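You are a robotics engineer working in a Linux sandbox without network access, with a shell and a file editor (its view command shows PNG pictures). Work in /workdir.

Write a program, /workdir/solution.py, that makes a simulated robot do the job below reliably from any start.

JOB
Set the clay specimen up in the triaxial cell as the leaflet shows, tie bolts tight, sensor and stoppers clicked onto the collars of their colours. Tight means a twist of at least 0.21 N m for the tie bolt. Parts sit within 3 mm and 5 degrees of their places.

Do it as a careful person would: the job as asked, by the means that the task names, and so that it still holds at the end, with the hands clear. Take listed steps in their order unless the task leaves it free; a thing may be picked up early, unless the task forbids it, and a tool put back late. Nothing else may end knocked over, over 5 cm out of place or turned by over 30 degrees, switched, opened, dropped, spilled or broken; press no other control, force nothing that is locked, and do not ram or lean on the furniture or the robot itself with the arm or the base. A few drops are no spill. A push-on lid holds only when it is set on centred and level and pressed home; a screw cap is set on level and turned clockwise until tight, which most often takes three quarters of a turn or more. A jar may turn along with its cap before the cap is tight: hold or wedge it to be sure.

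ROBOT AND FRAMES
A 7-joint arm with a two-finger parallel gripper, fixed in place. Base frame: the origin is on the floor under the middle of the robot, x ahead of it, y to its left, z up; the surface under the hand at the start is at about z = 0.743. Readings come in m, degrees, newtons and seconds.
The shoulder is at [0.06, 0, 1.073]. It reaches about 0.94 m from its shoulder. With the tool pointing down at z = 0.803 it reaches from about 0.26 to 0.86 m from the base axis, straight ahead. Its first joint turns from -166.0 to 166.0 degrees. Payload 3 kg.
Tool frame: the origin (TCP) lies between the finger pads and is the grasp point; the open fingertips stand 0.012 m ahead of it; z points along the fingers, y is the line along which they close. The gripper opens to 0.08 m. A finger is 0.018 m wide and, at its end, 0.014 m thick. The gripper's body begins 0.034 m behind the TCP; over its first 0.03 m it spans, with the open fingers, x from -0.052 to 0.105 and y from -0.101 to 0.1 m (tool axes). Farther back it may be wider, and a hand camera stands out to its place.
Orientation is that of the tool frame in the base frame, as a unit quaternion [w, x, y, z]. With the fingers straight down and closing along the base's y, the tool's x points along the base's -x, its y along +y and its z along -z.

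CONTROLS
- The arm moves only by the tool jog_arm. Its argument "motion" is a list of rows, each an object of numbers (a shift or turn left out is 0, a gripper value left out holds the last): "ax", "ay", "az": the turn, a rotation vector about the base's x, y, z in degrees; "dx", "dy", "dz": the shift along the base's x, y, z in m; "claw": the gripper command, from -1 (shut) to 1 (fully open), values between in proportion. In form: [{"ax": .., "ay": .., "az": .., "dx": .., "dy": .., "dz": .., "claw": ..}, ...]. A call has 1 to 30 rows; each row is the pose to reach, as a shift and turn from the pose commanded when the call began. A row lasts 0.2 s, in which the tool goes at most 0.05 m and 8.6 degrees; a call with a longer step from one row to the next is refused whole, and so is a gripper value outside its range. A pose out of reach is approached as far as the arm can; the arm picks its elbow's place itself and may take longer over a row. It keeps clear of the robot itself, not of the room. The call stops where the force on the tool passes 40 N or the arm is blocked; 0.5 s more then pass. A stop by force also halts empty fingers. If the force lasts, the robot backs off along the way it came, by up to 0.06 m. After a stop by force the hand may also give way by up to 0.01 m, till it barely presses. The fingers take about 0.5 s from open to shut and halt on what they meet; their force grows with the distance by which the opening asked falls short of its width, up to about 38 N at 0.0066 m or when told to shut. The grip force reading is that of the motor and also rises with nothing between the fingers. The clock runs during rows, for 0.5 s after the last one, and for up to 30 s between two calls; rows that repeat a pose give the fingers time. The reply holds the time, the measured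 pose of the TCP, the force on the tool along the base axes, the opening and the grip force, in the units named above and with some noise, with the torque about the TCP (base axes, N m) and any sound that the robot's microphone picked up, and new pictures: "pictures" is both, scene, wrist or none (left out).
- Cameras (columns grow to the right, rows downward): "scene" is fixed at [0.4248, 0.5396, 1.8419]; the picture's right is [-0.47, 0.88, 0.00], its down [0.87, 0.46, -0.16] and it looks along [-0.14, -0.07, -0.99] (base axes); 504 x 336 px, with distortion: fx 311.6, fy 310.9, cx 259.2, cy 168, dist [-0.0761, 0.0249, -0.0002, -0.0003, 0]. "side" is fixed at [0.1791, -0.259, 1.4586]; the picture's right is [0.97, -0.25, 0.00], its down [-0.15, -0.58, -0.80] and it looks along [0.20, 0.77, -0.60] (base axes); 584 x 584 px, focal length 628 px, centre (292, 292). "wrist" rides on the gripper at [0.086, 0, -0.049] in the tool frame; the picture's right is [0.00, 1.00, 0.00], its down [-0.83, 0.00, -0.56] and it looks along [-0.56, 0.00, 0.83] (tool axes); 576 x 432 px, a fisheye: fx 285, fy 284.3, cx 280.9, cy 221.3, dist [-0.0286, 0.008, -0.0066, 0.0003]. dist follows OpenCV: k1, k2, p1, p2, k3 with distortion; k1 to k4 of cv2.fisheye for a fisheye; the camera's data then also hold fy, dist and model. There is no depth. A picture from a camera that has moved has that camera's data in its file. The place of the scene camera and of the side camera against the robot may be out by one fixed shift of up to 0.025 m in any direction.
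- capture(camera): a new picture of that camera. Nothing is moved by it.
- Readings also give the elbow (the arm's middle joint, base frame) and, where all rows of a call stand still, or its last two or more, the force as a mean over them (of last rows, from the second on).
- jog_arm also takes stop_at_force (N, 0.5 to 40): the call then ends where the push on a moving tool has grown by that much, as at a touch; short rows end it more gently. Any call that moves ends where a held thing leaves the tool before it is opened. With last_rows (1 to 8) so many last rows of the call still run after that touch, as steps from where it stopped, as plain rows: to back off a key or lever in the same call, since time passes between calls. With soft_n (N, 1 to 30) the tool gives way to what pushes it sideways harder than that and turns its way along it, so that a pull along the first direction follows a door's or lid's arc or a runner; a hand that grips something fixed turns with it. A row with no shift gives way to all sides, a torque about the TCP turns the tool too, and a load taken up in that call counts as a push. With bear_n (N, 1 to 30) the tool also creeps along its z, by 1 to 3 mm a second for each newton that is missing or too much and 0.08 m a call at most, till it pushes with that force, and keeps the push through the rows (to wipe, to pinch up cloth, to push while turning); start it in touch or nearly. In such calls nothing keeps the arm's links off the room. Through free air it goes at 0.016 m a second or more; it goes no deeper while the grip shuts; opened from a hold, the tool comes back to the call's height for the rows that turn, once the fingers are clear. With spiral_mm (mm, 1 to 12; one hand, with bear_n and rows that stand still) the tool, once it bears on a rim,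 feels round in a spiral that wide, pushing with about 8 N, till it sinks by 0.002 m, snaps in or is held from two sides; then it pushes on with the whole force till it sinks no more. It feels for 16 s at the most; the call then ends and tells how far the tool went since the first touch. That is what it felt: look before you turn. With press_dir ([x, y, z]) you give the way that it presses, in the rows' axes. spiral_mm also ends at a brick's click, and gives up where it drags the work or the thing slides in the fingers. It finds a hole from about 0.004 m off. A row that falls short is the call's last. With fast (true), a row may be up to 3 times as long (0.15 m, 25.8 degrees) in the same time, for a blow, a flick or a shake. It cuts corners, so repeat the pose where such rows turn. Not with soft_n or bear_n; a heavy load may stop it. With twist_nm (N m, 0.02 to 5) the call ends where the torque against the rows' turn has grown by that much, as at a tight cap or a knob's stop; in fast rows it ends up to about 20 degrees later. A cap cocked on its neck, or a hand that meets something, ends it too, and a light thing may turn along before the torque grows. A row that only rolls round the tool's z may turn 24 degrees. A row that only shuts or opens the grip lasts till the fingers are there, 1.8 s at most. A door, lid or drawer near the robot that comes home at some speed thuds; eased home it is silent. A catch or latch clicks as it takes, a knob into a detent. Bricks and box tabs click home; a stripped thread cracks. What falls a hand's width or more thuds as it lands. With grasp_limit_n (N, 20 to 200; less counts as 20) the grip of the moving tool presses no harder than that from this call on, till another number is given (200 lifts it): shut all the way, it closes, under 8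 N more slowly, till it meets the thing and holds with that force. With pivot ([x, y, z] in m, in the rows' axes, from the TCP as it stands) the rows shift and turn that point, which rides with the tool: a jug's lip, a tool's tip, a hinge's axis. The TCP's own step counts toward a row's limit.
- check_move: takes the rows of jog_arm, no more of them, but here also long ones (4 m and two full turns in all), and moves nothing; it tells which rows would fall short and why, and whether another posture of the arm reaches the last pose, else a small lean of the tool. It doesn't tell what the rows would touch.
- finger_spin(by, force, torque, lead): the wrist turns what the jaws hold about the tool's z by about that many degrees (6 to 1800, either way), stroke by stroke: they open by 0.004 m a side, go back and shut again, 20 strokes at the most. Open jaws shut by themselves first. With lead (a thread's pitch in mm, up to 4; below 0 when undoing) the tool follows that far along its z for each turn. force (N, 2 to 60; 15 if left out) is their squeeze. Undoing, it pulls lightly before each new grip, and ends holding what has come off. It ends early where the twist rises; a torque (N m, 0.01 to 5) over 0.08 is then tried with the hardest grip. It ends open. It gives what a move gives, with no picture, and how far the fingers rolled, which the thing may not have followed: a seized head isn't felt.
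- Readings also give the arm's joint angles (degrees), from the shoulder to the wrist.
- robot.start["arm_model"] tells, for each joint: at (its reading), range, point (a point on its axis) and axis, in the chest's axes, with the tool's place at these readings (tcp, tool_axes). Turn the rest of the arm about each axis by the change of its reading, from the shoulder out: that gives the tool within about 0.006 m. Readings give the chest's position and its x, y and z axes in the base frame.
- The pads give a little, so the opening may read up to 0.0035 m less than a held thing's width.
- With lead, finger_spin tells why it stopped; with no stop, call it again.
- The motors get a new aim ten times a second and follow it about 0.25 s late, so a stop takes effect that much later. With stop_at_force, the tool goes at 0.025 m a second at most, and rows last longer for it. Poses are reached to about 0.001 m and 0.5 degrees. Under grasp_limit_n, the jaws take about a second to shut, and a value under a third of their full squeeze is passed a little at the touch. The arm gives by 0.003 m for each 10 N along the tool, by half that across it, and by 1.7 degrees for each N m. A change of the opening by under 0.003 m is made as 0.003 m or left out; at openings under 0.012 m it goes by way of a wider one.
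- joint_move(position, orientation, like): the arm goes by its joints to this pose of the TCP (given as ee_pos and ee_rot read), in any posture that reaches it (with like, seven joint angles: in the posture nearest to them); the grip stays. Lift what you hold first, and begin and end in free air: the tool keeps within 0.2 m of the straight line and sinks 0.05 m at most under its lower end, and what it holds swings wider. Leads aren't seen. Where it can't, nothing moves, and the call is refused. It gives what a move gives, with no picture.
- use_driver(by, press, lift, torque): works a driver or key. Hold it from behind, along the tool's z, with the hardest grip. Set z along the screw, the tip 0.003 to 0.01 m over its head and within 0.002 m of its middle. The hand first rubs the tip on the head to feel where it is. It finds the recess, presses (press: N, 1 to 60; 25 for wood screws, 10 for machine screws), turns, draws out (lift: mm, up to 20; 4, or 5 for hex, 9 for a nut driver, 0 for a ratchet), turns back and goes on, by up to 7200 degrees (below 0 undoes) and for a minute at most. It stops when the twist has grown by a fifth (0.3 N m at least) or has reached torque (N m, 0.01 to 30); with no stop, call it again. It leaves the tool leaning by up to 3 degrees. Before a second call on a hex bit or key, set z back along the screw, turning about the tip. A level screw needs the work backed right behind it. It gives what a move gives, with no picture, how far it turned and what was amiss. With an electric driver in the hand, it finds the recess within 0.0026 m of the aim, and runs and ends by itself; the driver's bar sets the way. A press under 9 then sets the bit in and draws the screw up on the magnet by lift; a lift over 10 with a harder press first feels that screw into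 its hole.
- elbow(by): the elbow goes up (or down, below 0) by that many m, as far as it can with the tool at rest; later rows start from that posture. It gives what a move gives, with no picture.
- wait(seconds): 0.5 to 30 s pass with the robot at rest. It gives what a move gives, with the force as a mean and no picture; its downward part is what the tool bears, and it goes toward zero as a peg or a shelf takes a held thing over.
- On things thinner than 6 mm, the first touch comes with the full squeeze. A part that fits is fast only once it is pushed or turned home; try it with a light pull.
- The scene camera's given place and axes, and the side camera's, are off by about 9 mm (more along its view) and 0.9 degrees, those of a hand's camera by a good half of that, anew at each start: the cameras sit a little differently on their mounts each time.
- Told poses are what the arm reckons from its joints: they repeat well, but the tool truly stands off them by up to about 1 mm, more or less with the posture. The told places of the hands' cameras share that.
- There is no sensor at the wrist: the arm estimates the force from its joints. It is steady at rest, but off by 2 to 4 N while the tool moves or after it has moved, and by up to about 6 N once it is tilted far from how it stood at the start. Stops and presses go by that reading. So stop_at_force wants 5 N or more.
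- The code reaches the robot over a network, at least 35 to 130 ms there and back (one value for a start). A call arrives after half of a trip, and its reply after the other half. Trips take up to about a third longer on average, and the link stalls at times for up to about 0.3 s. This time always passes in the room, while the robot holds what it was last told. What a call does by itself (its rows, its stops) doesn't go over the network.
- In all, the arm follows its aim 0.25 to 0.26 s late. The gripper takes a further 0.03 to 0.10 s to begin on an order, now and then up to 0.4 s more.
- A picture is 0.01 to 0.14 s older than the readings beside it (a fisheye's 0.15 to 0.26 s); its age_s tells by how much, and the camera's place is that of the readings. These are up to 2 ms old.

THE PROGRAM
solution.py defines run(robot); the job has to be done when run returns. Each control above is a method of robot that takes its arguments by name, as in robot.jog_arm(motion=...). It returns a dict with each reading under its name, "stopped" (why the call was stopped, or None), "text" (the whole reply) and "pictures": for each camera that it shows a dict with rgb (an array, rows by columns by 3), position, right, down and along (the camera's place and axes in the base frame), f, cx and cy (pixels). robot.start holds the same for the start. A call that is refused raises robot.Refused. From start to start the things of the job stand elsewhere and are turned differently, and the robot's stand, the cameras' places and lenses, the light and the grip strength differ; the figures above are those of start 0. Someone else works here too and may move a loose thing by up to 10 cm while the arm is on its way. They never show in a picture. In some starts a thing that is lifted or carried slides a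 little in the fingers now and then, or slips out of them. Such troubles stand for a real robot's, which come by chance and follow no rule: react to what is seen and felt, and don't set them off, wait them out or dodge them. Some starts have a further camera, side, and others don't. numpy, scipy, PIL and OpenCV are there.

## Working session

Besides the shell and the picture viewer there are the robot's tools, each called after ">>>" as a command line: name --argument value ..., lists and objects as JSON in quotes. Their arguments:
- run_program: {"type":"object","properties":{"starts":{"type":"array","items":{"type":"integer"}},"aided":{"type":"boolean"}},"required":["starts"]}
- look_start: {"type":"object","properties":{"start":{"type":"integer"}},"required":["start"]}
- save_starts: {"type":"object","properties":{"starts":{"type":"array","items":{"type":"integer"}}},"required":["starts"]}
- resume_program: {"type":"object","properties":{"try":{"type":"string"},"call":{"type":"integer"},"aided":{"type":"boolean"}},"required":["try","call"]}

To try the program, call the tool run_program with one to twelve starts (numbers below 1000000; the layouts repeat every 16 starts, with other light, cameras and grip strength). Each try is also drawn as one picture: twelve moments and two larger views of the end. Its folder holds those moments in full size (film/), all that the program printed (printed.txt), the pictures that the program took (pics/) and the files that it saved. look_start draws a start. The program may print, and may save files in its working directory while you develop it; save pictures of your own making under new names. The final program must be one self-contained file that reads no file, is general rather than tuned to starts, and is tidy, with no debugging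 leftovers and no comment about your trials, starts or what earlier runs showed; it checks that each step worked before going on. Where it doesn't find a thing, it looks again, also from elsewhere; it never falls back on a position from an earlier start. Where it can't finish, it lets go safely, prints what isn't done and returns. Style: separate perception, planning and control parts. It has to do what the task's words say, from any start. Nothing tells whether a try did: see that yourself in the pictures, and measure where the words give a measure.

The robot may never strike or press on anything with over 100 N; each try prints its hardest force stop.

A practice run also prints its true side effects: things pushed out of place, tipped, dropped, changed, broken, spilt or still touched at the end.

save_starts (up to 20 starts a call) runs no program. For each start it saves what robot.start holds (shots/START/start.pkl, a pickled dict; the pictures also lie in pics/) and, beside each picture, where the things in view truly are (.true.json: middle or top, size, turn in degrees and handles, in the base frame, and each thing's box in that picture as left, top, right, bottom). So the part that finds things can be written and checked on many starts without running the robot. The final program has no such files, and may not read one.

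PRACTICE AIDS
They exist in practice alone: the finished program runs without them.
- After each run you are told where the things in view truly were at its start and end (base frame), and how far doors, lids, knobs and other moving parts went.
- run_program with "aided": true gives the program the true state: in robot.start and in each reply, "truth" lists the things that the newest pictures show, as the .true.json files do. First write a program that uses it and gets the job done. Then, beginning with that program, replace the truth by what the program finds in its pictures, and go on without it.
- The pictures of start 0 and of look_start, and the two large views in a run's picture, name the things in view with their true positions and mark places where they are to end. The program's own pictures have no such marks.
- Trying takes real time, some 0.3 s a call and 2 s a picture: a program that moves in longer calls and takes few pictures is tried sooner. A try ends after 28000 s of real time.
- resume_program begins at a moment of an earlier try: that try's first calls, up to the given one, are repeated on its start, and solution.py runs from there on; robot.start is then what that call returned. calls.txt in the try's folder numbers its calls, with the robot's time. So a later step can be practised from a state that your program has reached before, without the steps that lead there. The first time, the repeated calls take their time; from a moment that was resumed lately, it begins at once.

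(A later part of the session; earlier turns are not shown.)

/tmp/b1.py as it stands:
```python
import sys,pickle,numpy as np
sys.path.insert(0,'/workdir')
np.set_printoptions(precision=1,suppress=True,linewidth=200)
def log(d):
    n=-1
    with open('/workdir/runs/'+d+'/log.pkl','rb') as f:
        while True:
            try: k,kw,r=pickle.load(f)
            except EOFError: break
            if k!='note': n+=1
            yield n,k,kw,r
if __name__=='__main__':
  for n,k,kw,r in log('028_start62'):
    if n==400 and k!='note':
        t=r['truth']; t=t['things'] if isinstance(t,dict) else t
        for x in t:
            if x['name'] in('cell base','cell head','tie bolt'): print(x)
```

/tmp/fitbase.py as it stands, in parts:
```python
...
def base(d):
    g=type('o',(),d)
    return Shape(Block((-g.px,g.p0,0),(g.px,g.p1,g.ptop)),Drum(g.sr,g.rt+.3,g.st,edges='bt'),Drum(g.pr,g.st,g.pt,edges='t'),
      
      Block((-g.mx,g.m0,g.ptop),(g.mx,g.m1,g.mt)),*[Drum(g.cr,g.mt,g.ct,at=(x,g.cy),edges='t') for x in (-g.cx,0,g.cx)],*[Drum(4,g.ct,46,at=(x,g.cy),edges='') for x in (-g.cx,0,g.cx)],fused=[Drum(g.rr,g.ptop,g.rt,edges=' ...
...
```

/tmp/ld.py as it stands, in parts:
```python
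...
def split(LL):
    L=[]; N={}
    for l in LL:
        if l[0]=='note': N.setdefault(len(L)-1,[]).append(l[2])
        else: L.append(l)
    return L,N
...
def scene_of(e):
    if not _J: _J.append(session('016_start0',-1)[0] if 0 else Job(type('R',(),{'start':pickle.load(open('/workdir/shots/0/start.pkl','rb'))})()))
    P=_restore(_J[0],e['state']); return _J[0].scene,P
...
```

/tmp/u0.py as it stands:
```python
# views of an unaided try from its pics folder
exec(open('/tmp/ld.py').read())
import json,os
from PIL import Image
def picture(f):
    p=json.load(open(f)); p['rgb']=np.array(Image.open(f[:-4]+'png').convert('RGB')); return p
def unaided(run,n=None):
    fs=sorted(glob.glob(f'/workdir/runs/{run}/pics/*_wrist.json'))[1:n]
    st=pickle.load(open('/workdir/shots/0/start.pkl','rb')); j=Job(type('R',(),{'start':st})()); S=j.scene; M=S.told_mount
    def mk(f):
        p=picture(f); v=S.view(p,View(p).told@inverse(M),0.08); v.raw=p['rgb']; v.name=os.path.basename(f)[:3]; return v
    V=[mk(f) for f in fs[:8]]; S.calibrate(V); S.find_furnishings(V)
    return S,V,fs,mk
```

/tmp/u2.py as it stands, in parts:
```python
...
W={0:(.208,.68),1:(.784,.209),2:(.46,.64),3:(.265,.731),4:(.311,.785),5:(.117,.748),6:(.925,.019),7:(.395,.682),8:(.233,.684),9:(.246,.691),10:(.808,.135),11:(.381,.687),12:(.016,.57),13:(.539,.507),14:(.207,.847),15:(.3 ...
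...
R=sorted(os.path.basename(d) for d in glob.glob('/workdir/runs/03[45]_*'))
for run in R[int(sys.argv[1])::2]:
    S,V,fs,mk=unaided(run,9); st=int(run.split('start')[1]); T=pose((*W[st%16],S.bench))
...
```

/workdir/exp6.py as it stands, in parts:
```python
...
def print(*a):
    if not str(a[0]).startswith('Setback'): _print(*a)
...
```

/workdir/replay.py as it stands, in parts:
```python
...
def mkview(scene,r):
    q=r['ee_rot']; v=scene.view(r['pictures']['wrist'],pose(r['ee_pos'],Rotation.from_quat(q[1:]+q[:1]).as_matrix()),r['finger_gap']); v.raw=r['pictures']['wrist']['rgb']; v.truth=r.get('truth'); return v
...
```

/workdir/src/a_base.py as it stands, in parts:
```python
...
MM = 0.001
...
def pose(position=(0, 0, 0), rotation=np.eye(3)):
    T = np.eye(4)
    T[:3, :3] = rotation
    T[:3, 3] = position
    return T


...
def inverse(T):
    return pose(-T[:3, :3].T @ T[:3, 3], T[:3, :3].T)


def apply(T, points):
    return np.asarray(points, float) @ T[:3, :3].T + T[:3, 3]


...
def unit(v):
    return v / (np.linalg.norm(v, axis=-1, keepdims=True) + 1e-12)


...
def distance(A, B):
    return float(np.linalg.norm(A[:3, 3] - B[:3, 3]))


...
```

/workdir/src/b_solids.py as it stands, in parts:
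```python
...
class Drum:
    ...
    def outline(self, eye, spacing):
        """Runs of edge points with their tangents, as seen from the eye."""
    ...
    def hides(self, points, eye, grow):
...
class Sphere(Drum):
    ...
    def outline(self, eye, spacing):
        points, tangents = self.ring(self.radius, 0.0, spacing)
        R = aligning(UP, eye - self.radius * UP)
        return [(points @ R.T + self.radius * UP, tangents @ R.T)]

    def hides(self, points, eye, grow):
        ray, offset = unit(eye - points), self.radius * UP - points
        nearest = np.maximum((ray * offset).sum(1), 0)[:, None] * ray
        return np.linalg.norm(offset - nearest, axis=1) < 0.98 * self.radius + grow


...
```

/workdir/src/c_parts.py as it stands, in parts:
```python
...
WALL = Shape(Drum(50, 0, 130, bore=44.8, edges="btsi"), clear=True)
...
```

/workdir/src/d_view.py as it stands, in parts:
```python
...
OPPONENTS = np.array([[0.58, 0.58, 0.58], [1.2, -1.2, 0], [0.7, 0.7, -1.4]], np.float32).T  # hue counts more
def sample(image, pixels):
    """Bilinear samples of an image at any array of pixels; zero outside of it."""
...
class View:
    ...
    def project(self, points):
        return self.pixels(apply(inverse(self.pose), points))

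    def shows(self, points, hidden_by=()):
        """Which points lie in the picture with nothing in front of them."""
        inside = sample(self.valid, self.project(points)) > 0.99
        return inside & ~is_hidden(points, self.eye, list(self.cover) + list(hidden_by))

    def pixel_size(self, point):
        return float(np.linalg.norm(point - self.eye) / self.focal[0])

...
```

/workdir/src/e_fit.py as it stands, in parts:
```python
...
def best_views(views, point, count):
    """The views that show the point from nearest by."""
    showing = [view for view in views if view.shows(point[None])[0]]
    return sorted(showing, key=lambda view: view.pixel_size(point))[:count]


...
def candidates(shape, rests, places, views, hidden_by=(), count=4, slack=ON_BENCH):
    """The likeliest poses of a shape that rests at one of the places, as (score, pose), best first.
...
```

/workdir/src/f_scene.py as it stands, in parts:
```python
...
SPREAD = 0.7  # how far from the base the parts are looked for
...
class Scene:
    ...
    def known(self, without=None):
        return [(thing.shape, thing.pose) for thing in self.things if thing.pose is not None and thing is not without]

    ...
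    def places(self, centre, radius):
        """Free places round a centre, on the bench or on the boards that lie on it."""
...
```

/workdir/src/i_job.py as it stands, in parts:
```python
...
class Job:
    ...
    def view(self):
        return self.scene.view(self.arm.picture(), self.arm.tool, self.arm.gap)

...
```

```bash
cd /workdir && cat > /tmp/u3.py <<'E'
def contrasts(shape,T,view):
    eye=apply(inverse(T),view.eye); p,t=shape.outline(eye,6*MM)
    n=unit(np.cross(p-eye,t))*(2*MM+2*view.pixel_size(T[:3,3]))
    a,b=p+n,p-n
    sign=shape.hides(eye+9*(a-eye),eye,0).astype(int)-shape.hides(eye+9*(b-eye),eye,0)
    k=(sign!=0)&view.shows(apply(T,a))&view.shows(apply(T,b))
    if not hasattr(view,'L'): view.L=np.log(cv2.GaussianBlur(view.rgb,(0,0),1.5)+4)
    return sign[k,None]*(sample(view.L,view.project(apply(T,a[k])))-sample(view.L,view.project(apply(T,b[k]))))
def show(T,V):
    c=np.vstack([contrasts(WALL,T,v) for v in V]); g=c@[-.5,1,-.5]; h=c@[-1,1,0]
    return '%.3f %.2f|%.3f %.2f'%(np.median(g),np.clip(g/.02,-1,1).mean(),np.median(h),np.clip(h/.03,-1,1).mean())
E
cat > /tmp/u4.py <<'E'
src=open('/tmp/u2.py').read(); exec(src[:src.index('for run in R')]); exec(open('/tmp/u3.py').read())
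for run in R[int(sys.argv[1])::2]:
    S,V,fs,mk=unaided(run,9); st=int(run.split('start')[1]); T=pose((*W[st%16],S.bench))
    pl=S.places(S.base.pose[:3,3],SPREAD)
    C=candidates(WALL,[np.eye(4)],pl,V,S.known())
    print(st,show(T,best_views(V,T[:3,3],6)),' false',*[show(c,best_views(V,c[:3,3],6)).replace('|',' ').split()[1::2] for sc,c in C if distance(c,T)>.005][:2],flush=True)
E
(python3 /tmp/u4.py 0 & python3 /tmp/u4.py 1; wait) | sort -n | tr -d "',"
```

```text
80 0.014 0.63|0.036 0.60  false [-0.01 0.13] [0.05 0.13]
81 0.034 0.94|0.058 0.89  false [-0.03 0.23] [0.33 0.42]
82 -0.009 -0.32|0.016 0.36  false [-0.03 0.16] [-0.07 0.20]
83 0.019 0.81|0.052 0.81  false [-0.18 0.17] [0.06 0.09]
84 -0.010 -0.23|0.027 0.69  false [0.10 0.23] [-0.15 0.13]
85 0.020 0.84|0.033 0.81  false [-0.21 0.20] [0.09 0.12]
86 0.014 0.65|0.037 0.91  false [-0.00 0.26] [-0.11 0.25]
87 -0.008 -0.26|0.033 0.83  false [-0.17 0.20] [-0.18 0.24]
88 0.006 0.21|0.023 0.52  false [-0.08 -0.15] [-0.07 0.19]
89 0.027 0.84|0.041 0.74  false [-0.04 0.25] [-0.03 0.27]
90 0.009 0.37|0.031 0.64  false [-0.25 0.17] [0.00 0.08]
91 0.025 0.92|0.056 0.91  false [-0.13 0.27] [-0.05 0.25]
92 0.011 0.48|0.017 0.37  false [-0.14 0.26] [-0.13 0.17]
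93 0.031 0.87|0.057 0.79  false [-0.01 0.27] [-0.01 0.11]
94 0.009 0.47|0.030 0.77  false [-0.01 -0.07] [-0.23 0.25]
95 0.025 0.90|0.042 0.81  false [0.08 -0.08] [-0.07 0.24]
31416 0.027 0.82|0.053 0.83  false [-0.12 0.03] [-0.24 0.19]
123458 -0.027 -0.61|0.014 0.38  false [-0.15 0.08] [-0.24 0.31]
141421 0.005 0.22|0.036 0.69  false [-0.18 0.25] [-0.02 0.01]
271828 0.033 0.92|0.071 0.93  false [0.03 0.31] [-0.02 0.24]
412310 0.015 0.53|0.029 0.61  false [-0.08 0.31] [0.01 -0.00]
577215 0.008 0.41|0.027 0.79  false [-0.26 0.25] [0.00 -0.06]
693147 -0.013 -0.28|0.039 0.83  false [-0.12 -0.04] [-0.22 0.25]
866025 -0.006 -0.19|0.040 0.65  false [0.07 0.04] [-0.23 0.36]
```

```bash
cd /workdir && cat >> /tmp/u3.py <<'E'
def cons(T,V,cols=slice(1,3),e=0.02):
    o=[]
    for v in V:
        c=(contrasts(WALL,T,v)@OPPONENTS)[:,cols]
        if len(c)>10: o.append(np.linalg.norm((c/np.hypot(np.linalg.norm(c,axis=1,keepdims=True),e)).mean(0)))
    return np.mean(o) if o else np.nan
def show(T,V): return '%.2f'%cons(T,V)
E
sed -i "s/.replace('|',' ').split()\[1::2\]//; s/\]\[:2\],flush/],flush/" /tmp/u4.py
(python3 /tmp/u4.py 0 & python3 /tmp/u4.py 1; wait) | sort -n | tr -d "'," | paste - -
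cat > /tmp/u5.py <<'E'
exec(open('/tmp/ld.py').read()); exec(open('/tmp/u3.py').read()); sys.path.insert(0,'/tmp')
from b1 import log
import os
for d in sorted(glob.glob('runs/030*')+glob.glob('runs/029*'))[int(sys.argv[1])::2]:
    last=[]; o=[]
    for n,k,kw,r in log(os.path.basename(d)):
        if k!='note':
            if isinstance(r,dict) and 'wrist' in (r.get('pictures') or {}): last=last[-1:]+[r]
            continue
        if r[0]=='step': st=r[3][0]
        if r[1]=='cell wall' and r[0] in('confirm','seat'):
            S,N=scene_of(dict(state=st)); V=[]
            for x in last[-1 if r[0]=='confirm' else -2:]:
                p=x['pictures']['wrist']
                if p['rgb'].ndim<3: p['rgb']=cv2.imdecode(p['rgb'],1)
                V.append(mkview(S,x))
            o.append('%s %.2f c%.2f'%(r[0][0],r[3][0],cons(r[2],V)))
            if r[0]=='seat': break
    print(d[-2:],*o,flush=True)
E
(python3 /tmp/u5.py 0 & python3 /tmp/u5.py 1; wait)
```

```text
80 0.55  false 0.27 0.23 0.15	81 0.80  false 0.31 0.44 0.21
82 0.67  false 0.25 0.23 0.18	83 0.74  false 0.34 0.16 0.28
84 0.79  false 0.29 0.25 0.28	85 0.69  false 0.27 0.14 0.10
86 0.86  false 0.33 0.29 0.14	87 0.82  false 0.28 0.30 0.15
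88 0.41  false 0.17 0.28 0.27	89 0.69  false 0.30 0.36 0.20
90 0.63  false 0.27 0.20 0.13	91 0.85  false 0.34 0.26 0.17
92 0.40  false 0.29 0.22 0.15	93 0.76  false 0.27 0.24 0.26
94 0.69  false 0.15 0.35 0.21	95 0.74  false 0.19 0.29 0.29
31416 0.79  false 0.25 0.33 0.23	123458 0.84  false 0.18 0.42 0.21
141421 0.71  false 0.30 0.10 0.13	271828 0.89  false 0.38 0.26 0.23
412310 0.60  false 0.42 0.08 0.18	577215 0.77  false 0.33 0.10 0.19
693147 0.83  false 0.18 0.31 0.14	866025 0.70  false 0.09 0.47 0.40
60 c 0.39 c0.25 c 0.38 c0.47 s 0.38 c0.12
62 c 0.27 c0.73 c 0.38 c0.63 s 0.33 c0.19
66 c 0.36 c0.59 c 0.48 c0.74 s 0.39 c0.14
68 c 0.48 c0.93 c 0.45 c0.77 s 0.41 c0.15
69 c 0.33 c0.34 c 0.37 c0.48 s 0.39 c0.17
70 c 0.41 c0.61 c 0.50 c0.41 s 0.33 c0.14
72 c 0.37 c0.67 c 0.42 c0.79 s 0.34 c0.21
71 c 0.43 c0.66 c 0.41 c0.54 s 0.36 c0.08
60 c 0.37 c0.28 c 0.36 c0.45 s 0.38 c0.13
73 c 0.42 c0.56 c 0.41 c0.69 c 0.52 c0.62 c 0.47 c0.57 s 0.38 c0.19
75 c 0.37 c0.53 c 0.38 c0.51 s 0.28 c0.13
74 c 0.42 c0.71 c 0.46 c0.64 s 0.30 c0.14
77 c 0.32 c0.43 c 0.35 c0.48 s 0.33 c0.14
76 c 0.30 c0.40 c 0.30 c0.50 s 0.32 c0.15
79 c 0.29 c0.76 c 0.42 c0.69 s 0.34 c0.21
78 c 0.34 c0.76 c 0.48 c0.63 s 0.31 c0.21
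```

```bash
cd /workdir && ls && wc -l src/* solution.py && cat final.sh mk.sh
```

```text
calls.py
ctl.py
drop.py
drops.py
dropsim.py
dv.py
e.sh
ed.py
exp1.py
exp2.py
exp3.py
exp4.py
exp5.py
exp6.py
exp7.py
final.sh
geo.py
inh.py
jolt.py
mk.sh
mkstate.py
notes.py
old
ov.py
pics
pics.py
plansim.py
r.sh
rec.py
rep.py
replay.py
runs
shots
slides.py
slips.py
solution.py
spins.py
src
start0
stats.py
tmp
trk.py
turns.py
   121 src/a_base.py
   205 src/b_solids.py
    75 src/c_parts.py
    67 src/c_things.py
   182 src/d_view.py
   246 src/e_fit.py
   462 src/f_scene.py
   538 src/g_plan.py
    90 src/h_arm.py
   445 src/i_job.py
  2407 solution.py
  4838 total
#!/bin/bash
# builds the final solution.py: no recorder, no note lines
cd /workdir; cat src/*.py | grep -vE '^\s*note\(|^\s*before = self\.grip$' > solution.py; python3 -c "import ast;ast.parse(open('solution.py').read())"; python3 /tmp/lint.py; grep -n 'note(\|_dump\|truth\|open(' solution.py; wc -l solution.py
#!/bin/bash
# usage: mk.sh extra files...
cd /workdir; cat src/*.py "$@" > solution.py; python3 -c "import ast;ast.parse(open('solution.py').read())"
```

```bash
cd /workdir && cat src/f_scene*; cat /tmp/u0.py /tmp/u3.py /tmp/u4.py
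```

```text
ROUGH_BENCH = 0.743  # as the task gives it
REACH = 0.98
SPREAD = 0.7  # how far from the base the parts are looked for
# Match scores, as multiples of the score at which a thing counts as seen:
LIKELY = 0.65  # will do where the thing is expected
CLEAR = 1.55  # needs no look elsewhere
PLAIN = 2.0  # cannot be bettered
LOW_LIFT = 15 * MM


def bulk(part):
    """The part's coloured or thickest solid, as a shape of its own."""
    body = copy.copy(next((solid for solid in part.shape.solids if solid.colour), part.shape.solids[-1]))
    body.edges = "bts"
    return Shape(body)


def flipped(part, T):
    return T @ pose(part.length * MM * UP, turn(y=180))


def rests(part, lying):
    """The poses in which a part can rest over a place."""
    if lying:
        (body,), foot = bulk(part).solids, part.shape.solids[0]
        lean = np.degrees(np.arctan2(body.radius - foot.radius, body.bottom)) if body.bottom > 0.05 else 0.0
        return [pose(body.radius * UP, turn(z=yaw) @ turn(y=90 - lean)) @ pose(-(body.bottom + body.top) / 2 * UP)
                for yaw in range(0, 180 if part.reversible else 360, 20 if part.length < 60 else 5)]
    on_its_cap = [flipped(part, np.eye(4))] * (part.rolls and not part.reversible)
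    return [pose(rotation=turn(z=yaw)) for yaw in (range(0, 120, 8) if part.shape is HEAD else [0])] + on_its_cap


def held_point(part, T):
    return apply(T, part.hold * MM * UP)


def is_by_ends(grip):
    """Whether the fingers close along the part's axis. A grip is its pose in the tool's frame."""
    return abs(grip[1, 2]) > 0.7


def hold_of(part, grip):
    """Where along its axis the fingers have a part, and how wide it is between them."""
    holds = [(part.length / 2, part.length)] if is_by_ends(grip) else [(part.hold, part.width), *part.waists]
    return MM * np.array(min(holds, key=lambda hold: np.linalg.norm(apply(grip, hold[0] * MM * UP))))


def span(part, grip):
    """How far apart the pads are when they touch a part: farther if it lies askew between them."""
    skew = np.arcsin(abs(grip[1, 2]) * (not is_by_ends(grip)))
    return (hold_of(part, grip)[1] + 18 * MM * np.sin(skew)) / np.cos(skew)


def fills(part, grip, gap):
    """Whether shut fingers that have halted at this gap can have the part between them."""
    return max(hold_of(part, grip)[1] - 5 * MM, 1.2 * MM) < gap < span(part, grip) + 4 * MM


def squared_up(part, grip):
    """The grip after the flat pads have centred the part between them."""
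    axis, point = grip[:3, 2], apply(grip, hold_of(part, grip)[0] * UP)
    grip = turned_about(grip, point, aligning(axis, axis * ((0, 1, 0) if is_by_ends(grip) else (1, 0, 1))))
    return shifted(grip, (0, np.sign(point[1]) * part.rim * MM - point[1], 0))


def find_grip(part, grip, views, down):
    """How a part sits in the fingers, from views in the tool's frame, in which `down` is given too.

    One camera hardly tells how far off the part is, so it is taken to slide downward unless it plainly went otherwise.
    """
    pads = pose(part.depth * MM * UP, aligning(UP, down * (1, 0, 1)))
    step = np.degrees(MM / part.shape.radius)
    most = 0 if part.shape is BALL or is_by_ends(grip) else min(25 * step, 40)
    swings = [turn(y=angle) for angle in steps_about_zero(most, step)]
    cants = [turn(x=angle) for angle in steps_about_zero(4, step)]
    spacing = MM + part.shape.radius / 100

    def evidence(T, shifts, seen_in):
        found, shown = map(sum, zip(*(edge_support(part.shape, T, shifts, view, (), spacing) for view in seen_in)))
        return found - 0.2 * shown, shown

    def fitted(T, sideways, slide, swing):
        slack = (max(sideways / 3, 0.06), 0.3, max(slide, 0.06), 2 if part.rim else 0.5, swing, 2)
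        T = fit(part.shape, T, views, slack, (6, 4, 3, 2, 1.5, 1, 1), axes=pads)
        return T, *evidence(T, np.zeros((1, 3)), views)

    across_sight = 1 - (unit(views[-1].eye - pads[:3, 3]) @ pads[:3, 2]) ** 2
    grip, merit, shown = fitted(grip, 0, 3 * ramp(across_sight, 0.05, 0.5), 0.03)
    for turns, sideways, seen_in, lead in ((cants, 0, views, 0.15), (swings, 0, views, 0.15),
                                           (swings, 9, views[-1:], 0.25)):
        shifts = MM * grid(steps_about_zero(sideways, 1), [0], np.arange(-5, 16)) @ pads[:3, :3].T
        swung = [turned_about(grip, pads[:3, 3], R) for R in turns]
        table = np.array([evidence(T, shifts, seen_in)[0] for T in swung])
        row, column = np.unravel_index(table.argmax(), table.shape)
        other, other_merit, _ = fitted(shifted(swung[row], shifts[column]), sideways, 3, 2)
        note("grip", part.name, None, float(merit[0]), float(other_merit[0]), shown, ((other[:3, 3] - grip[:3, 3]) / MM).round(1), angle_between(other[:3, 2], grip[:3, 2]))
        if other_merit > merit + lead * shown:
            grip, merit = other, other_merit
    return grip


class Scene:
    """What the pictures tell about the things on the bench."""

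    def __init__(self, tool, wrist_picture):
        self.kinds = cell_parts()
        self.parts = [part for kind in self.kinds.values() for part in kind]
        self.base, self.holder = Thing("cell base", BASE), Thing("parts holder", HOLDER)
        self.leaflet = Thing("leaflet", LEAFLET)
        self.things = [self.base, self.leaflet, self.holder] + self.parts
        self.held = self.grip = None  # the part in the fingers, and its pose in the tool's frame
        self.glances = []  # the latest views of the held part in the tool's frame, each after the tool's pose
        self.bench = ROUGH_BENCH
        self.spots = []  # where things have stood, so that the bench surely goes on there
        self.hunches = {}  # the outcome of the latest search for each thing, as (score, pose)
        self.false_alarms = collections.Counter()  # how often each thing was missed and then found unmoved
        self.told_mounts = [inverse(tool) @ View(wrist_picture).told]
        self.correction = np.eye(4)

    # ---- what is known

    @property
    def lost(self):
        """The things whose place is not known, the plainest first."""
        lost = [thing for thing in self.things if thing.pose is None and thing is not self.held]
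        return sorted(lost, key=lambda thing: (thing in self.parts, thing.shape is not HEAD, -thing.sure))

    @property
    def floor(self):
        """The height under which the hand must not go: it stays over whatever is lost."""
        return self.bench + max([thing.shape.points[:, 2].max() for thing in self.lost], default=0.0)

    @property
    def told_mount(self):
        mounts = np.array(self.told_mounts)
        return pose(mounts[:, :3, 3].mean(0), Rotation.from_matrix(mounts[:, :3, :3]).mean().as_matrix())

    @property
    def mount(self):
        return self.told_mount @ self.correction

    def known(self, without=None):
        return [(thing.shape, thing.pose) for thing in self.things if thing.pose is not None and thing is not without]

    def seats(self, part):
        return [self.base.pose @ pose(MM * np.array(part.seat), turn(z=angle)) for angle in part.turns]

    def nests(self, part):
        """The empty places for a part in the holder."""
        nests = [self.holder.pose @ pose(MM * np.array(place)) for place in HOLDER_PLACES.get(part.shape, ())]
        return [nest for nest in nests if all(distance(nest, T) > 10 * MM for _, T in self.known())]

    @contextlib.contextmanager
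    def supposing(self, poses):
        """Lets things stand elsewhere while a plan is weighed."""
        real = {thing: thing.pose for thing in poses}
        try:
            for thing in poses:
                thing.pose = poses[thing]
            yield
        finally:
            for thing in poses:
                thing.pose = real[thing]

    def before(self, part):
        return self.parts[:self.parts.index(part)]

    def on_top_of(self, part):
        """The parts on the cell that are in the way to this one's seat, the uppermost last."""
        tower = self.before(self.kinds["plugs"][0])
        later = [] if part.shape is BOLT else tower[self.parts.index(part) + 1:]
        return [other for other in later if other.carrier is self.base]

    def at_turn_of(self, part):
        """Supposes that all the parts before this one sit on their seats."""
        return self.supposing({other: self.seats(other)[0] for other in self.before(part)})

    def lift(self, part, carrier):
        """How far a part has to go straight up to come free."""
        if carrier is self.base:
            return part.rise * MM
        return 0.048 if carrier is self.holder and part.shape is BOLT else LOW_LIFT

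    def gaps(self, points):
        return np.min([shape.gap_to(apply(inverse(T), points)) for shape, T in self.known()], axis=0)

    def has_room(self, part, T):
        """Whether a part can be at T without reaching into something else."""
        return self.gaps(apply(T, part.shape.points)).min() > -3 * MM

    def worktop(self):
        """Two corners of a rectangle that surely lies on the bench, in the cell base's frame."""
        spots = apply(inverse(self.base.pose), self.spots)
        return spots.min(0), spots.max(0)

    def brink(self, points):
        """How near points come to that rectangle's front or sides: 0 well within it, 1 on its edge."""
        (low, high), (x, y, _) = self.worktop(), apply(inverse(self.base.pose), points).T
        return np.maximum(1 - np.min([y - low[1], x - low[0], high[0] - x], axis=0) / 0.06, 0.0)

    def move(self, thing, T):
        """Gives a thing a new pose, and takes along what it carries."""
        old = thing.last_seen if thing.pose is None else thing.pose
        for part in self.parts:
            if part.carrier is thing:
                part.pose = T @ inverse(old) @ part.pose
        thing.pose = T

    def lose(self, thing):
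        thing.last_seen, thing.pose, thing.carrier = thing.pose, None, None
        if thing in self.parts:
            thing.seated = False

    def take(self, part, view, gap):
        """Notes that the fingers have shut on a part, which may have shifted it on its support."""
        grip = inverse(view.tool) @ part.pose
        grip = squared_up(part, grip) if gap < hold_of(part, grip)[1] + 4 * MM else grip
        foot = pose(grip[:3, 3], aligning(UP, -view.tool[2, :3] * (1, 0, 1)))
        shift, lean = (0.06, 2) if part.shape is BOLT and part.carrier else (3, 0.03)
        self.held, self.glances = part, []
        self.lose(part)
        self.grip = fit(part.shape, grip, [view.carried_to(np.eye(4), self.known())],
                        (shift, 0.3, 0.06, 0.03, lean, 2), (4, 3, 2, 1.5, 1, 1), axes=foot)
        note("in hand", part.name, view.tool @ self.grip, -1.0, view.tool @ grip)

    def release(self, T, carrier=None):
        self.held.pose, self.held.carrier = T, carrier
        self.held = self.grip = None

    def view(self, picture, tool, gap):
        view = View(picture)
        self.told_mounts.append(inverse(tool) @ view.told)
        view.pose = view.told @ self.correction
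        view.tool = view.told @ inverse(self.told_mount)
        view.cover = [(Shape(*fingers(gap), *PALM), view.tool)]
        return view

    # ---- searching

    def calibrate(self, views):
        """Finds the base, the bench's height and how the camera sits; tells whether they fit."""
        base = self.base.pose
        if base is None:
            _, base = best_of(find_base(view, self.bench) for view in views[:2])
        correction, base = calibrate(views, base, self.correction, self.told_mount, self.base.pose is None)
        note("cal", "cell base", base, match_score(BASE, base, views))
        if match_score(BASE, base, views) < self.base.sure or abs(base[2, 3] - ROUGH_BENCH) > 0.03:
            return False
        for thing in self.things:
            if thing.pose is not None:
                thing.pose = raised(thing.pose, base[2, 3] - self.bench)
        self.correction, self.base.pose, self.bench = correction, base, base[2, 3]
        return True

    def places(self, centre, radius):
        """Free places round a centre, on the bench or on the boards that lie on it."""
        places = np.r_[centre[:2], self.bench] + square_of_shifts(radius, 4 * MM)
        local = apply(inverse(self.base.pose), places)
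        places = places[(np.linalg.norm(places[:, :2] - centre[:2], axis=1) < radius)
                        & (np.linalg.norm(places[:, :2], axis=1) < REACH) & (np.abs(local[:, 1]) < 0.36)]
        places[self.gaps(places + 6 * MM * UP) < 0, 2] += 10.5 * MM
        return places[self.gaps(places + 6 * MM * UP) > 3 * MM]

    def search(self, thing, views, radius, need=1.0):
        """Looks for a lost thing within the radius of where it was last seen."""
        if thing in self.parts:
            score, T, carrier = self.find_part(thing, views, radius)
        else:
            score, T, carrier = *find_moved(thing.shape, thing.last_seen, views), None
        note("search", thing.name, T, score, carrier and carrier.name)
        self.hunches[thing] = score, T
        if score > need * thing.sure:
            self.false_alarms[thing] += distance(T, thing.last_seen) < 4 * MM and radius > 0.1
            self.move(thing, T)
            thing.carrier = carrier
            self.spots.append(T[:3, 3])

    def find_part(self, part, views, radius):
        """The best match for a part, as (score, pose, carrier). A less usual rest has to match better."""
        centre, reach = apply(part.last_seen, part.shape.middle), radius + part.shape.radius
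        best = best_of([(*NO_MATCH, None)]
                       + [(*self.measure_near(part, T, views), carrier) for T, carrier in self.haunts(part)])
        for look in (self.likeliest, self.tumbled):
            score, T = look(part, views, centre, reach) if best[0] < PLAIN * part.sure else NO_MATCH
            if score > 1.07 * best[0]:
                best = score, T, self.base if self.is_near_seat(part, T) else None
        return best

    def is_near_seat(self, part, T):
        """Whether a part at T has got stuck on the way to its seat."""
        return (part.seat is not None and tilt(T) < 20
                and np.linalg.norm(held_point(part, T) - held_point(part, self.seats(part)[0])) < 20 * MM)

    def haunts(self, part):
        """The nests and the seat into which a part may have fallen, as (pose, carrier)."""
        haunts = [(nest, self.holder) for nest in self.nests(part)]
        if part.seat and all(other.seated for other in self.before(part)):
            haunts += [(seat, self.base) for seat in self.seats(part)[:1] if flat_distance(seat, part.last_seen) < 0.1]
        return haunts

    def likeliest(self, part, views, centre, radius):
        """The best match for a part that stands or lies flat within a circle, as (score, pose)."""
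        places, best = self.places(centre, radius), NO_MATCH
        mostly_lies = part in self.kinds["plugs"]
        may_lie = part.rolls and (part.shape is not WALL or radius < SPREAD)  # it is too faint to tell from afar
        for lying in (mostly_lies, not mostly_lies)[:1 + may_lie]:
            if best[0] < CLEAR * part.sure:
                found = candidates(part.shape, rests(part, lying), places, views, self.known())
                best = best_of([best] + [(score if self.has_room(part, T) else 0.7 * score, T) for score, T in found])
        note("likeliest", part.name, best[1], best[0])
        return best

    def tumbled(self, part, views, centre, radius):
        """The best match for a part that has come to rest in any way, on or against other things."""
        if part.shape in (WALL, BALL):  # too faint to tell from what they would lie on
            return NO_MATCH
        body, square = bulk(part), square_of_shifts(radius, 4 * MM)
        flat = square[np.linalg.norm(square, axis=1) < radius] + np.r_[centre[:2], self.bench]
        middles = np.vstack([flat + height * MM * UP for height in np.arange(2, part.length + 70, 4)])
        gaps = np.minimum(self.gaps(middles), middles[:, 2] - self.bench)
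        thickness = min(np.ptp(body.points, axis=0))
        middles = middles[(gaps > thickness / 2 - 2 * MM) & (gaps < body.radius + 2 * MM)]
        found = [(score, flipped(part, T) if part.reversible and tilt(T) > 90 else T)
                 for score, T in find_tumbled(part.shape, body, middles, views, self.known()) if self.has_room(part, T)]
        note("tumbled", part.name, None, [round(f[0], 2) for f in found], len(middles))
        return best_of(found)

    def find_furnishings(self, views):
        """Finds the leaflet, and the holder with the parts in it."""
        if self.leaflet.pose is None:
            score, T = find_leaflet(views, self.base.pose)
            self.leaflet.pose = T if score > self.leaflet.sure else None
        if self.holder.pose is None and self.holder.last_seen is None:
            places = self.places(self.base.pose[:3, 3], SPREAD)
            score, T = find_holder(places[places[:, 2] < self.bench + MM], views, self.known())
            if score > self.holder.sure:
                self.holder.pose = T
                self.spots.append(T[:3, 3])
                self.read_holder(views)

    def read_holder(self, views):
        parts = [part for part in self.parts if part.shape in HOLDER_PLACES]
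        for part in parts:
            part.pose, part.carrier = self.nests(part)[0], self.holder
        for part in parts:
            near = best_views(views, part.pose[:3, 3], 4) or views
            if part.shape is not BALL and not self.confirm(part, near, near):
                self.lose(part)

    def guess(self, views):
        """Notes for each lost part where on the whole bench a closer look is most worth while."""
        parts = self.lost
        for part in parts:
            score, T = best_of([self.likeliest(part, views, self.base.pose[:3, 3], SPREAD),
                                self.hunches.pop(part, NO_MATCH)])
            part.pose = T if score > LIKELY * part.sure else None
        for part in parts:
            if part.pose is not None:
                self.lose(part)

    def read_collars(self, views):
        """Gives each stopper and the sensor the collar of its colour as its seat."""
        ring = np.array([9.5 * direction(angle) for angle in range(0, 360, 30)])

        def likeness(part, collar):
            points = apply(self.base.pose, MM * (ring + (*collar, 30.3)))
            return sum(sample(view.colours[part.shape.solids[1].colour], view.project(points)).mean()
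                       for view in best_views(views, points[0], 4))

        plugs = self.kinds["plugs"]
        for part, collar in zip(plugs, max(itertools.permutations(COLLARS),
                                           key=lambda order: sum(map(likeness, plugs, order)))):
            part.seat = (*collar, 31.5)

    # ---- close looks

    def missing(self, view):
        """The things that the view would show plainly at their places, but does not."""
        gone = []
        for thing in [self.base] if self.held else self.things:
            if thing.pose is None or thing.carrier is self.base or thing.shape is BALL or self.false_alarms[thing] > 1:
                continue
            others = self.known(thing)
            veils = [(Shape(*shape.solids), T) for shape, T in others if shape.clear and thing in self.parts]
            near = view.pixel_size(thing.pose[:3, 3]) < 1.6 * MM
            if near and share_shown(thing.shape, thing.pose, view, others + veils) > 0.6:
                score, _ = best_match(thing.shape, [thing.pose], square_of_shifts(3 * MM, 0.75 * MM), [view], others)
                note("watch", thing.name, None, score)
                if score < 0.4 * thing.sure:
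                    gone.append(thing)
        return gone

    def confirm(self, part, views, proofs, reach=6 * MM):
        """Measures a part anew near where it is taken to be, and tells whether the proofs show it there."""
        others = self.known(part)
        _, T = best_match(part.shape, [part.pose], square_of_shifts(reach, MM), views, others)
        upright = (20, 20, 1 if part.shape is BALL else 0.1, FIXED, FIXED, 10)
        T = fit(part.shape, T, views, LEANING if part.shape is BOLT and part.carrier else upright, hidden_by=others)
        score = match_score(part.shape, T, proofs, others)
        note("confirm", part.name, T, score)
        if score > LIKELY * part.sure:
            part.pose = T
        return score > LIKELY * part.sure

    def measure_near(self, part, near, views):
        """The best match for a part that is a few millimetres off a pose in any way, as (score, pose)."""
        others, side = self.known(part), steps_about_zero(6 * MM, 1.2 * MM)
        if part.shape is BALL:  # it rests in the dimple and hides it, or it has rolled off
            shifts = square_of_shifts(1.5 * MM, 0.5 * MM)
            score = match_scores(BALL, near, shifts, views, others).max()
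            return score * (score > match_scores(DIMPLE, near, shifts, views).max()), near
        results = []
        for heights, favour in ((np.arange(-1, 2), 1.0), (np.arange(2.5, part.lip + 4, 1.5), 0.9)):
            _, T = best_match(part.shape, [near], grid(side, side, MM * heights), views, others)
            T = fit(part.shape, T, views, ANY_WAY, (2, 1.5, 1, 1), others, pose(held_point(part, T)))
            sunk = T[2, 3] < near[2, 3] - 3 * MM  # then it is the support that matches
            results.append((0.0 if sunk else favour * match_score(part.shape, T, views, others), T))
        return best_of(results)

    def follow_base(self, views, least_shift=0.0):
        """Measures the base anew, in case it has been nudged."""
        others = self.known(self.base)
        T = fit(BASE, self.base.pose, views, reaches=(5, 3, 2, 1.5, 1, 1), hidden_by=others)
        note("base", "cell base", T, match_score(BASE, T, views, others), self.base.pose)
        if match_score(BASE, T, views, others) > self.base.sure and distance(T, self.base.pose) > least_shift:
            self.move(self.base, T)

    def check_seat(self, part, views):
        """Measures a part that was left on its seat, and notes whether it sits there."""
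        if sum(share_shown(part.shape, part.pose, view, self.known(part)) for view in views) < 0.5:
            part.seated = True  # covered by other parts
            return
        score, T = self.measure_near(part, part.pose, views)
        shift, twist = held_point(part, T) - held_point(part, part.pose), turn_vector(T[:3, :3] @ part.pose[:3, :3].T)
        note("seat", part.name, T, score, (shift / MM).round(1), np.linalg.norm(twist))
        loose = part in self.kinds["stack"]  # the others' seats centre them
        aside, need = (2.1 * MM, 1.3) if loose else (4 * MM, LIKELY)
        part.seated = bool(np.hypot(*shift[:2]) < aside and abs(shift[2]) < 2.3 * MM and np.linalg.norm(twist) < 3.5)
        if score < need * part.sure:
            self.lose(part)
        elif not part.seated:
            part.pose = T

    def gauge_bolt(self, bolt, view):
        """How far a tie bolt has gone into its thread."""
        others, seat = self.known(bolt), self.seats(bolt)[0]
        _, T = best_match(BOLT, [seat], grid([0.0], [0.0], np.arange(-10, 6, 0.5) * MM), [view], others)
        T = fit(BOLT, T, [view], (0.1, 0.1, 5, FIXED, FIXED, FIXED), hidden_by=others)
        note("gauge", bolt.name, T, match_score(BOLT, T, [view], others), seat)
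        bolt.pose = at_height(seat, T[2, 3])
        return seat[2, 3] - T[2, 3]

    def measure_grip(self, view):
        """Measures how the held part sits in the fingers, by this view and the last ones from near by."""
        self.glances = [glance for glance in self.glances[-2:] if distance(glance[0], view.tool) < 0.06]
        self.glances.append((view.tool, view.carried_to(np.eye(4), self.known())))
        before = self.grip
        self.grip = find_grip(self.held, self.grip, [glance[1] for glance in self.glances], -view.tool[2, :3])
        note("in hand", self.held.name, view.tool @ self.grip, match_score(self.held.shape, self.grip, [self.glances[-1][1]]), view.tool @ before)
        view.cover.append((self.held.shape, view.tool @ self.grip))


# views of an unaided try from its pics folder
exec(open('/tmp/ld.py').read())
import json,os
from PIL import Image
def picture(f):
    p=json.load(open(f)); p['rgb']=np.array(Image.open(f[:-4]+'png').convert('RGB')); return p
def unaided(run,n=None):
    fs=sorted(glob.glob(f'/workdir/runs/{run}/pics/*_wrist.json'))[1:n]
    st=pickle.load(open('/workdir/shots/0/start.pkl','rb')); j=Job(type('R',(),{'start':st})()); S=j.scene; M=S.told_mount
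    def mk(f):
        p=picture(f); v=S.view(p,View(p).told@inverse(M),0.08); v.raw=p['rgb']; v.name=os.path.basename(f)[:3]; return v
    V=[mk(f) for f in fs[:8]]; S.calibrate(V); S.find_furnishings(V)
    return S,V,fs,mk
def contrasts(shape,T,view):
    eye=apply(inverse(T),view.eye); p,t=shape.outline(eye,6*MM)
    n=unit(np.cross(p-eye,t))*(2*MM+2*view.pixel_size(T[:3,3]))
    a,b=p+n,p-n
    sign=shape.hides(eye+9*(a-eye),eye,0).astype(int)-shape.hides(eye+9*(b-eye),eye,0)
    k=(sign!=0)&view.shows(apply(T,a))&view.shows(apply(T,b))
    if not hasattr(view,'L'): view.L=np.log(cv2.GaussianBlur(view.rgb,(0,0),1.5)+4)
    return sign[k,None]*(sample(view.L,view.project(apply(T,a[k])))-sample(view.L,view.project(apply(T,b[k]))))
def show(T,V):
    c=np.vstack([contrasts(WALL,T,v) for v in V]); g=c@[-.5,1,-.5]; h=c@[-1,1,0]
    return '%.3f %.2f|%.3f %.2f'%(np.median(g),np.clip(g/.02,-1,1).mean(),np.median(h),np.clip(h/.03,-1,1).mean())
def cons(T,V,cols=slice(1,3),e=0.02):
    o=[]
    for v in V:
        c=(contrasts(WALL,T,v)@OPPONENTS)[:,cols]
        if len(c)>10: o.append(np.linalg.norm((c/np.hypot(np.linalg.norm(c,axis=1,keepdims=True),e)).mean(0)))
    return np.mean(o) if o else np.nan
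def show(T,V): return '%.2f'%cons(T,V)
src=open('/tmp/u2.py').read(); exec(src[:src.index('for run in R')]); exec(open('/tmp/u3.py').read())
for run in R[int(sys.argv[1])::2]:
    S,V,fs,mk=unaided(run,9); st=int(run.split('start')[1]); T=pose((*W[st%16],S.bench))
    pl=S.places(S.base.pose[:3,3],SPREAD)
    C=candidates(WALL,[np.eye(4)],pl,V,S.known())
    print(st,show(T,best_views(V,T[:3,3],6)),' false',*[show(c,best_views(V,c[:3,3],6)) for sc,c in C if distance(c,T)>.005],flush=True)
```

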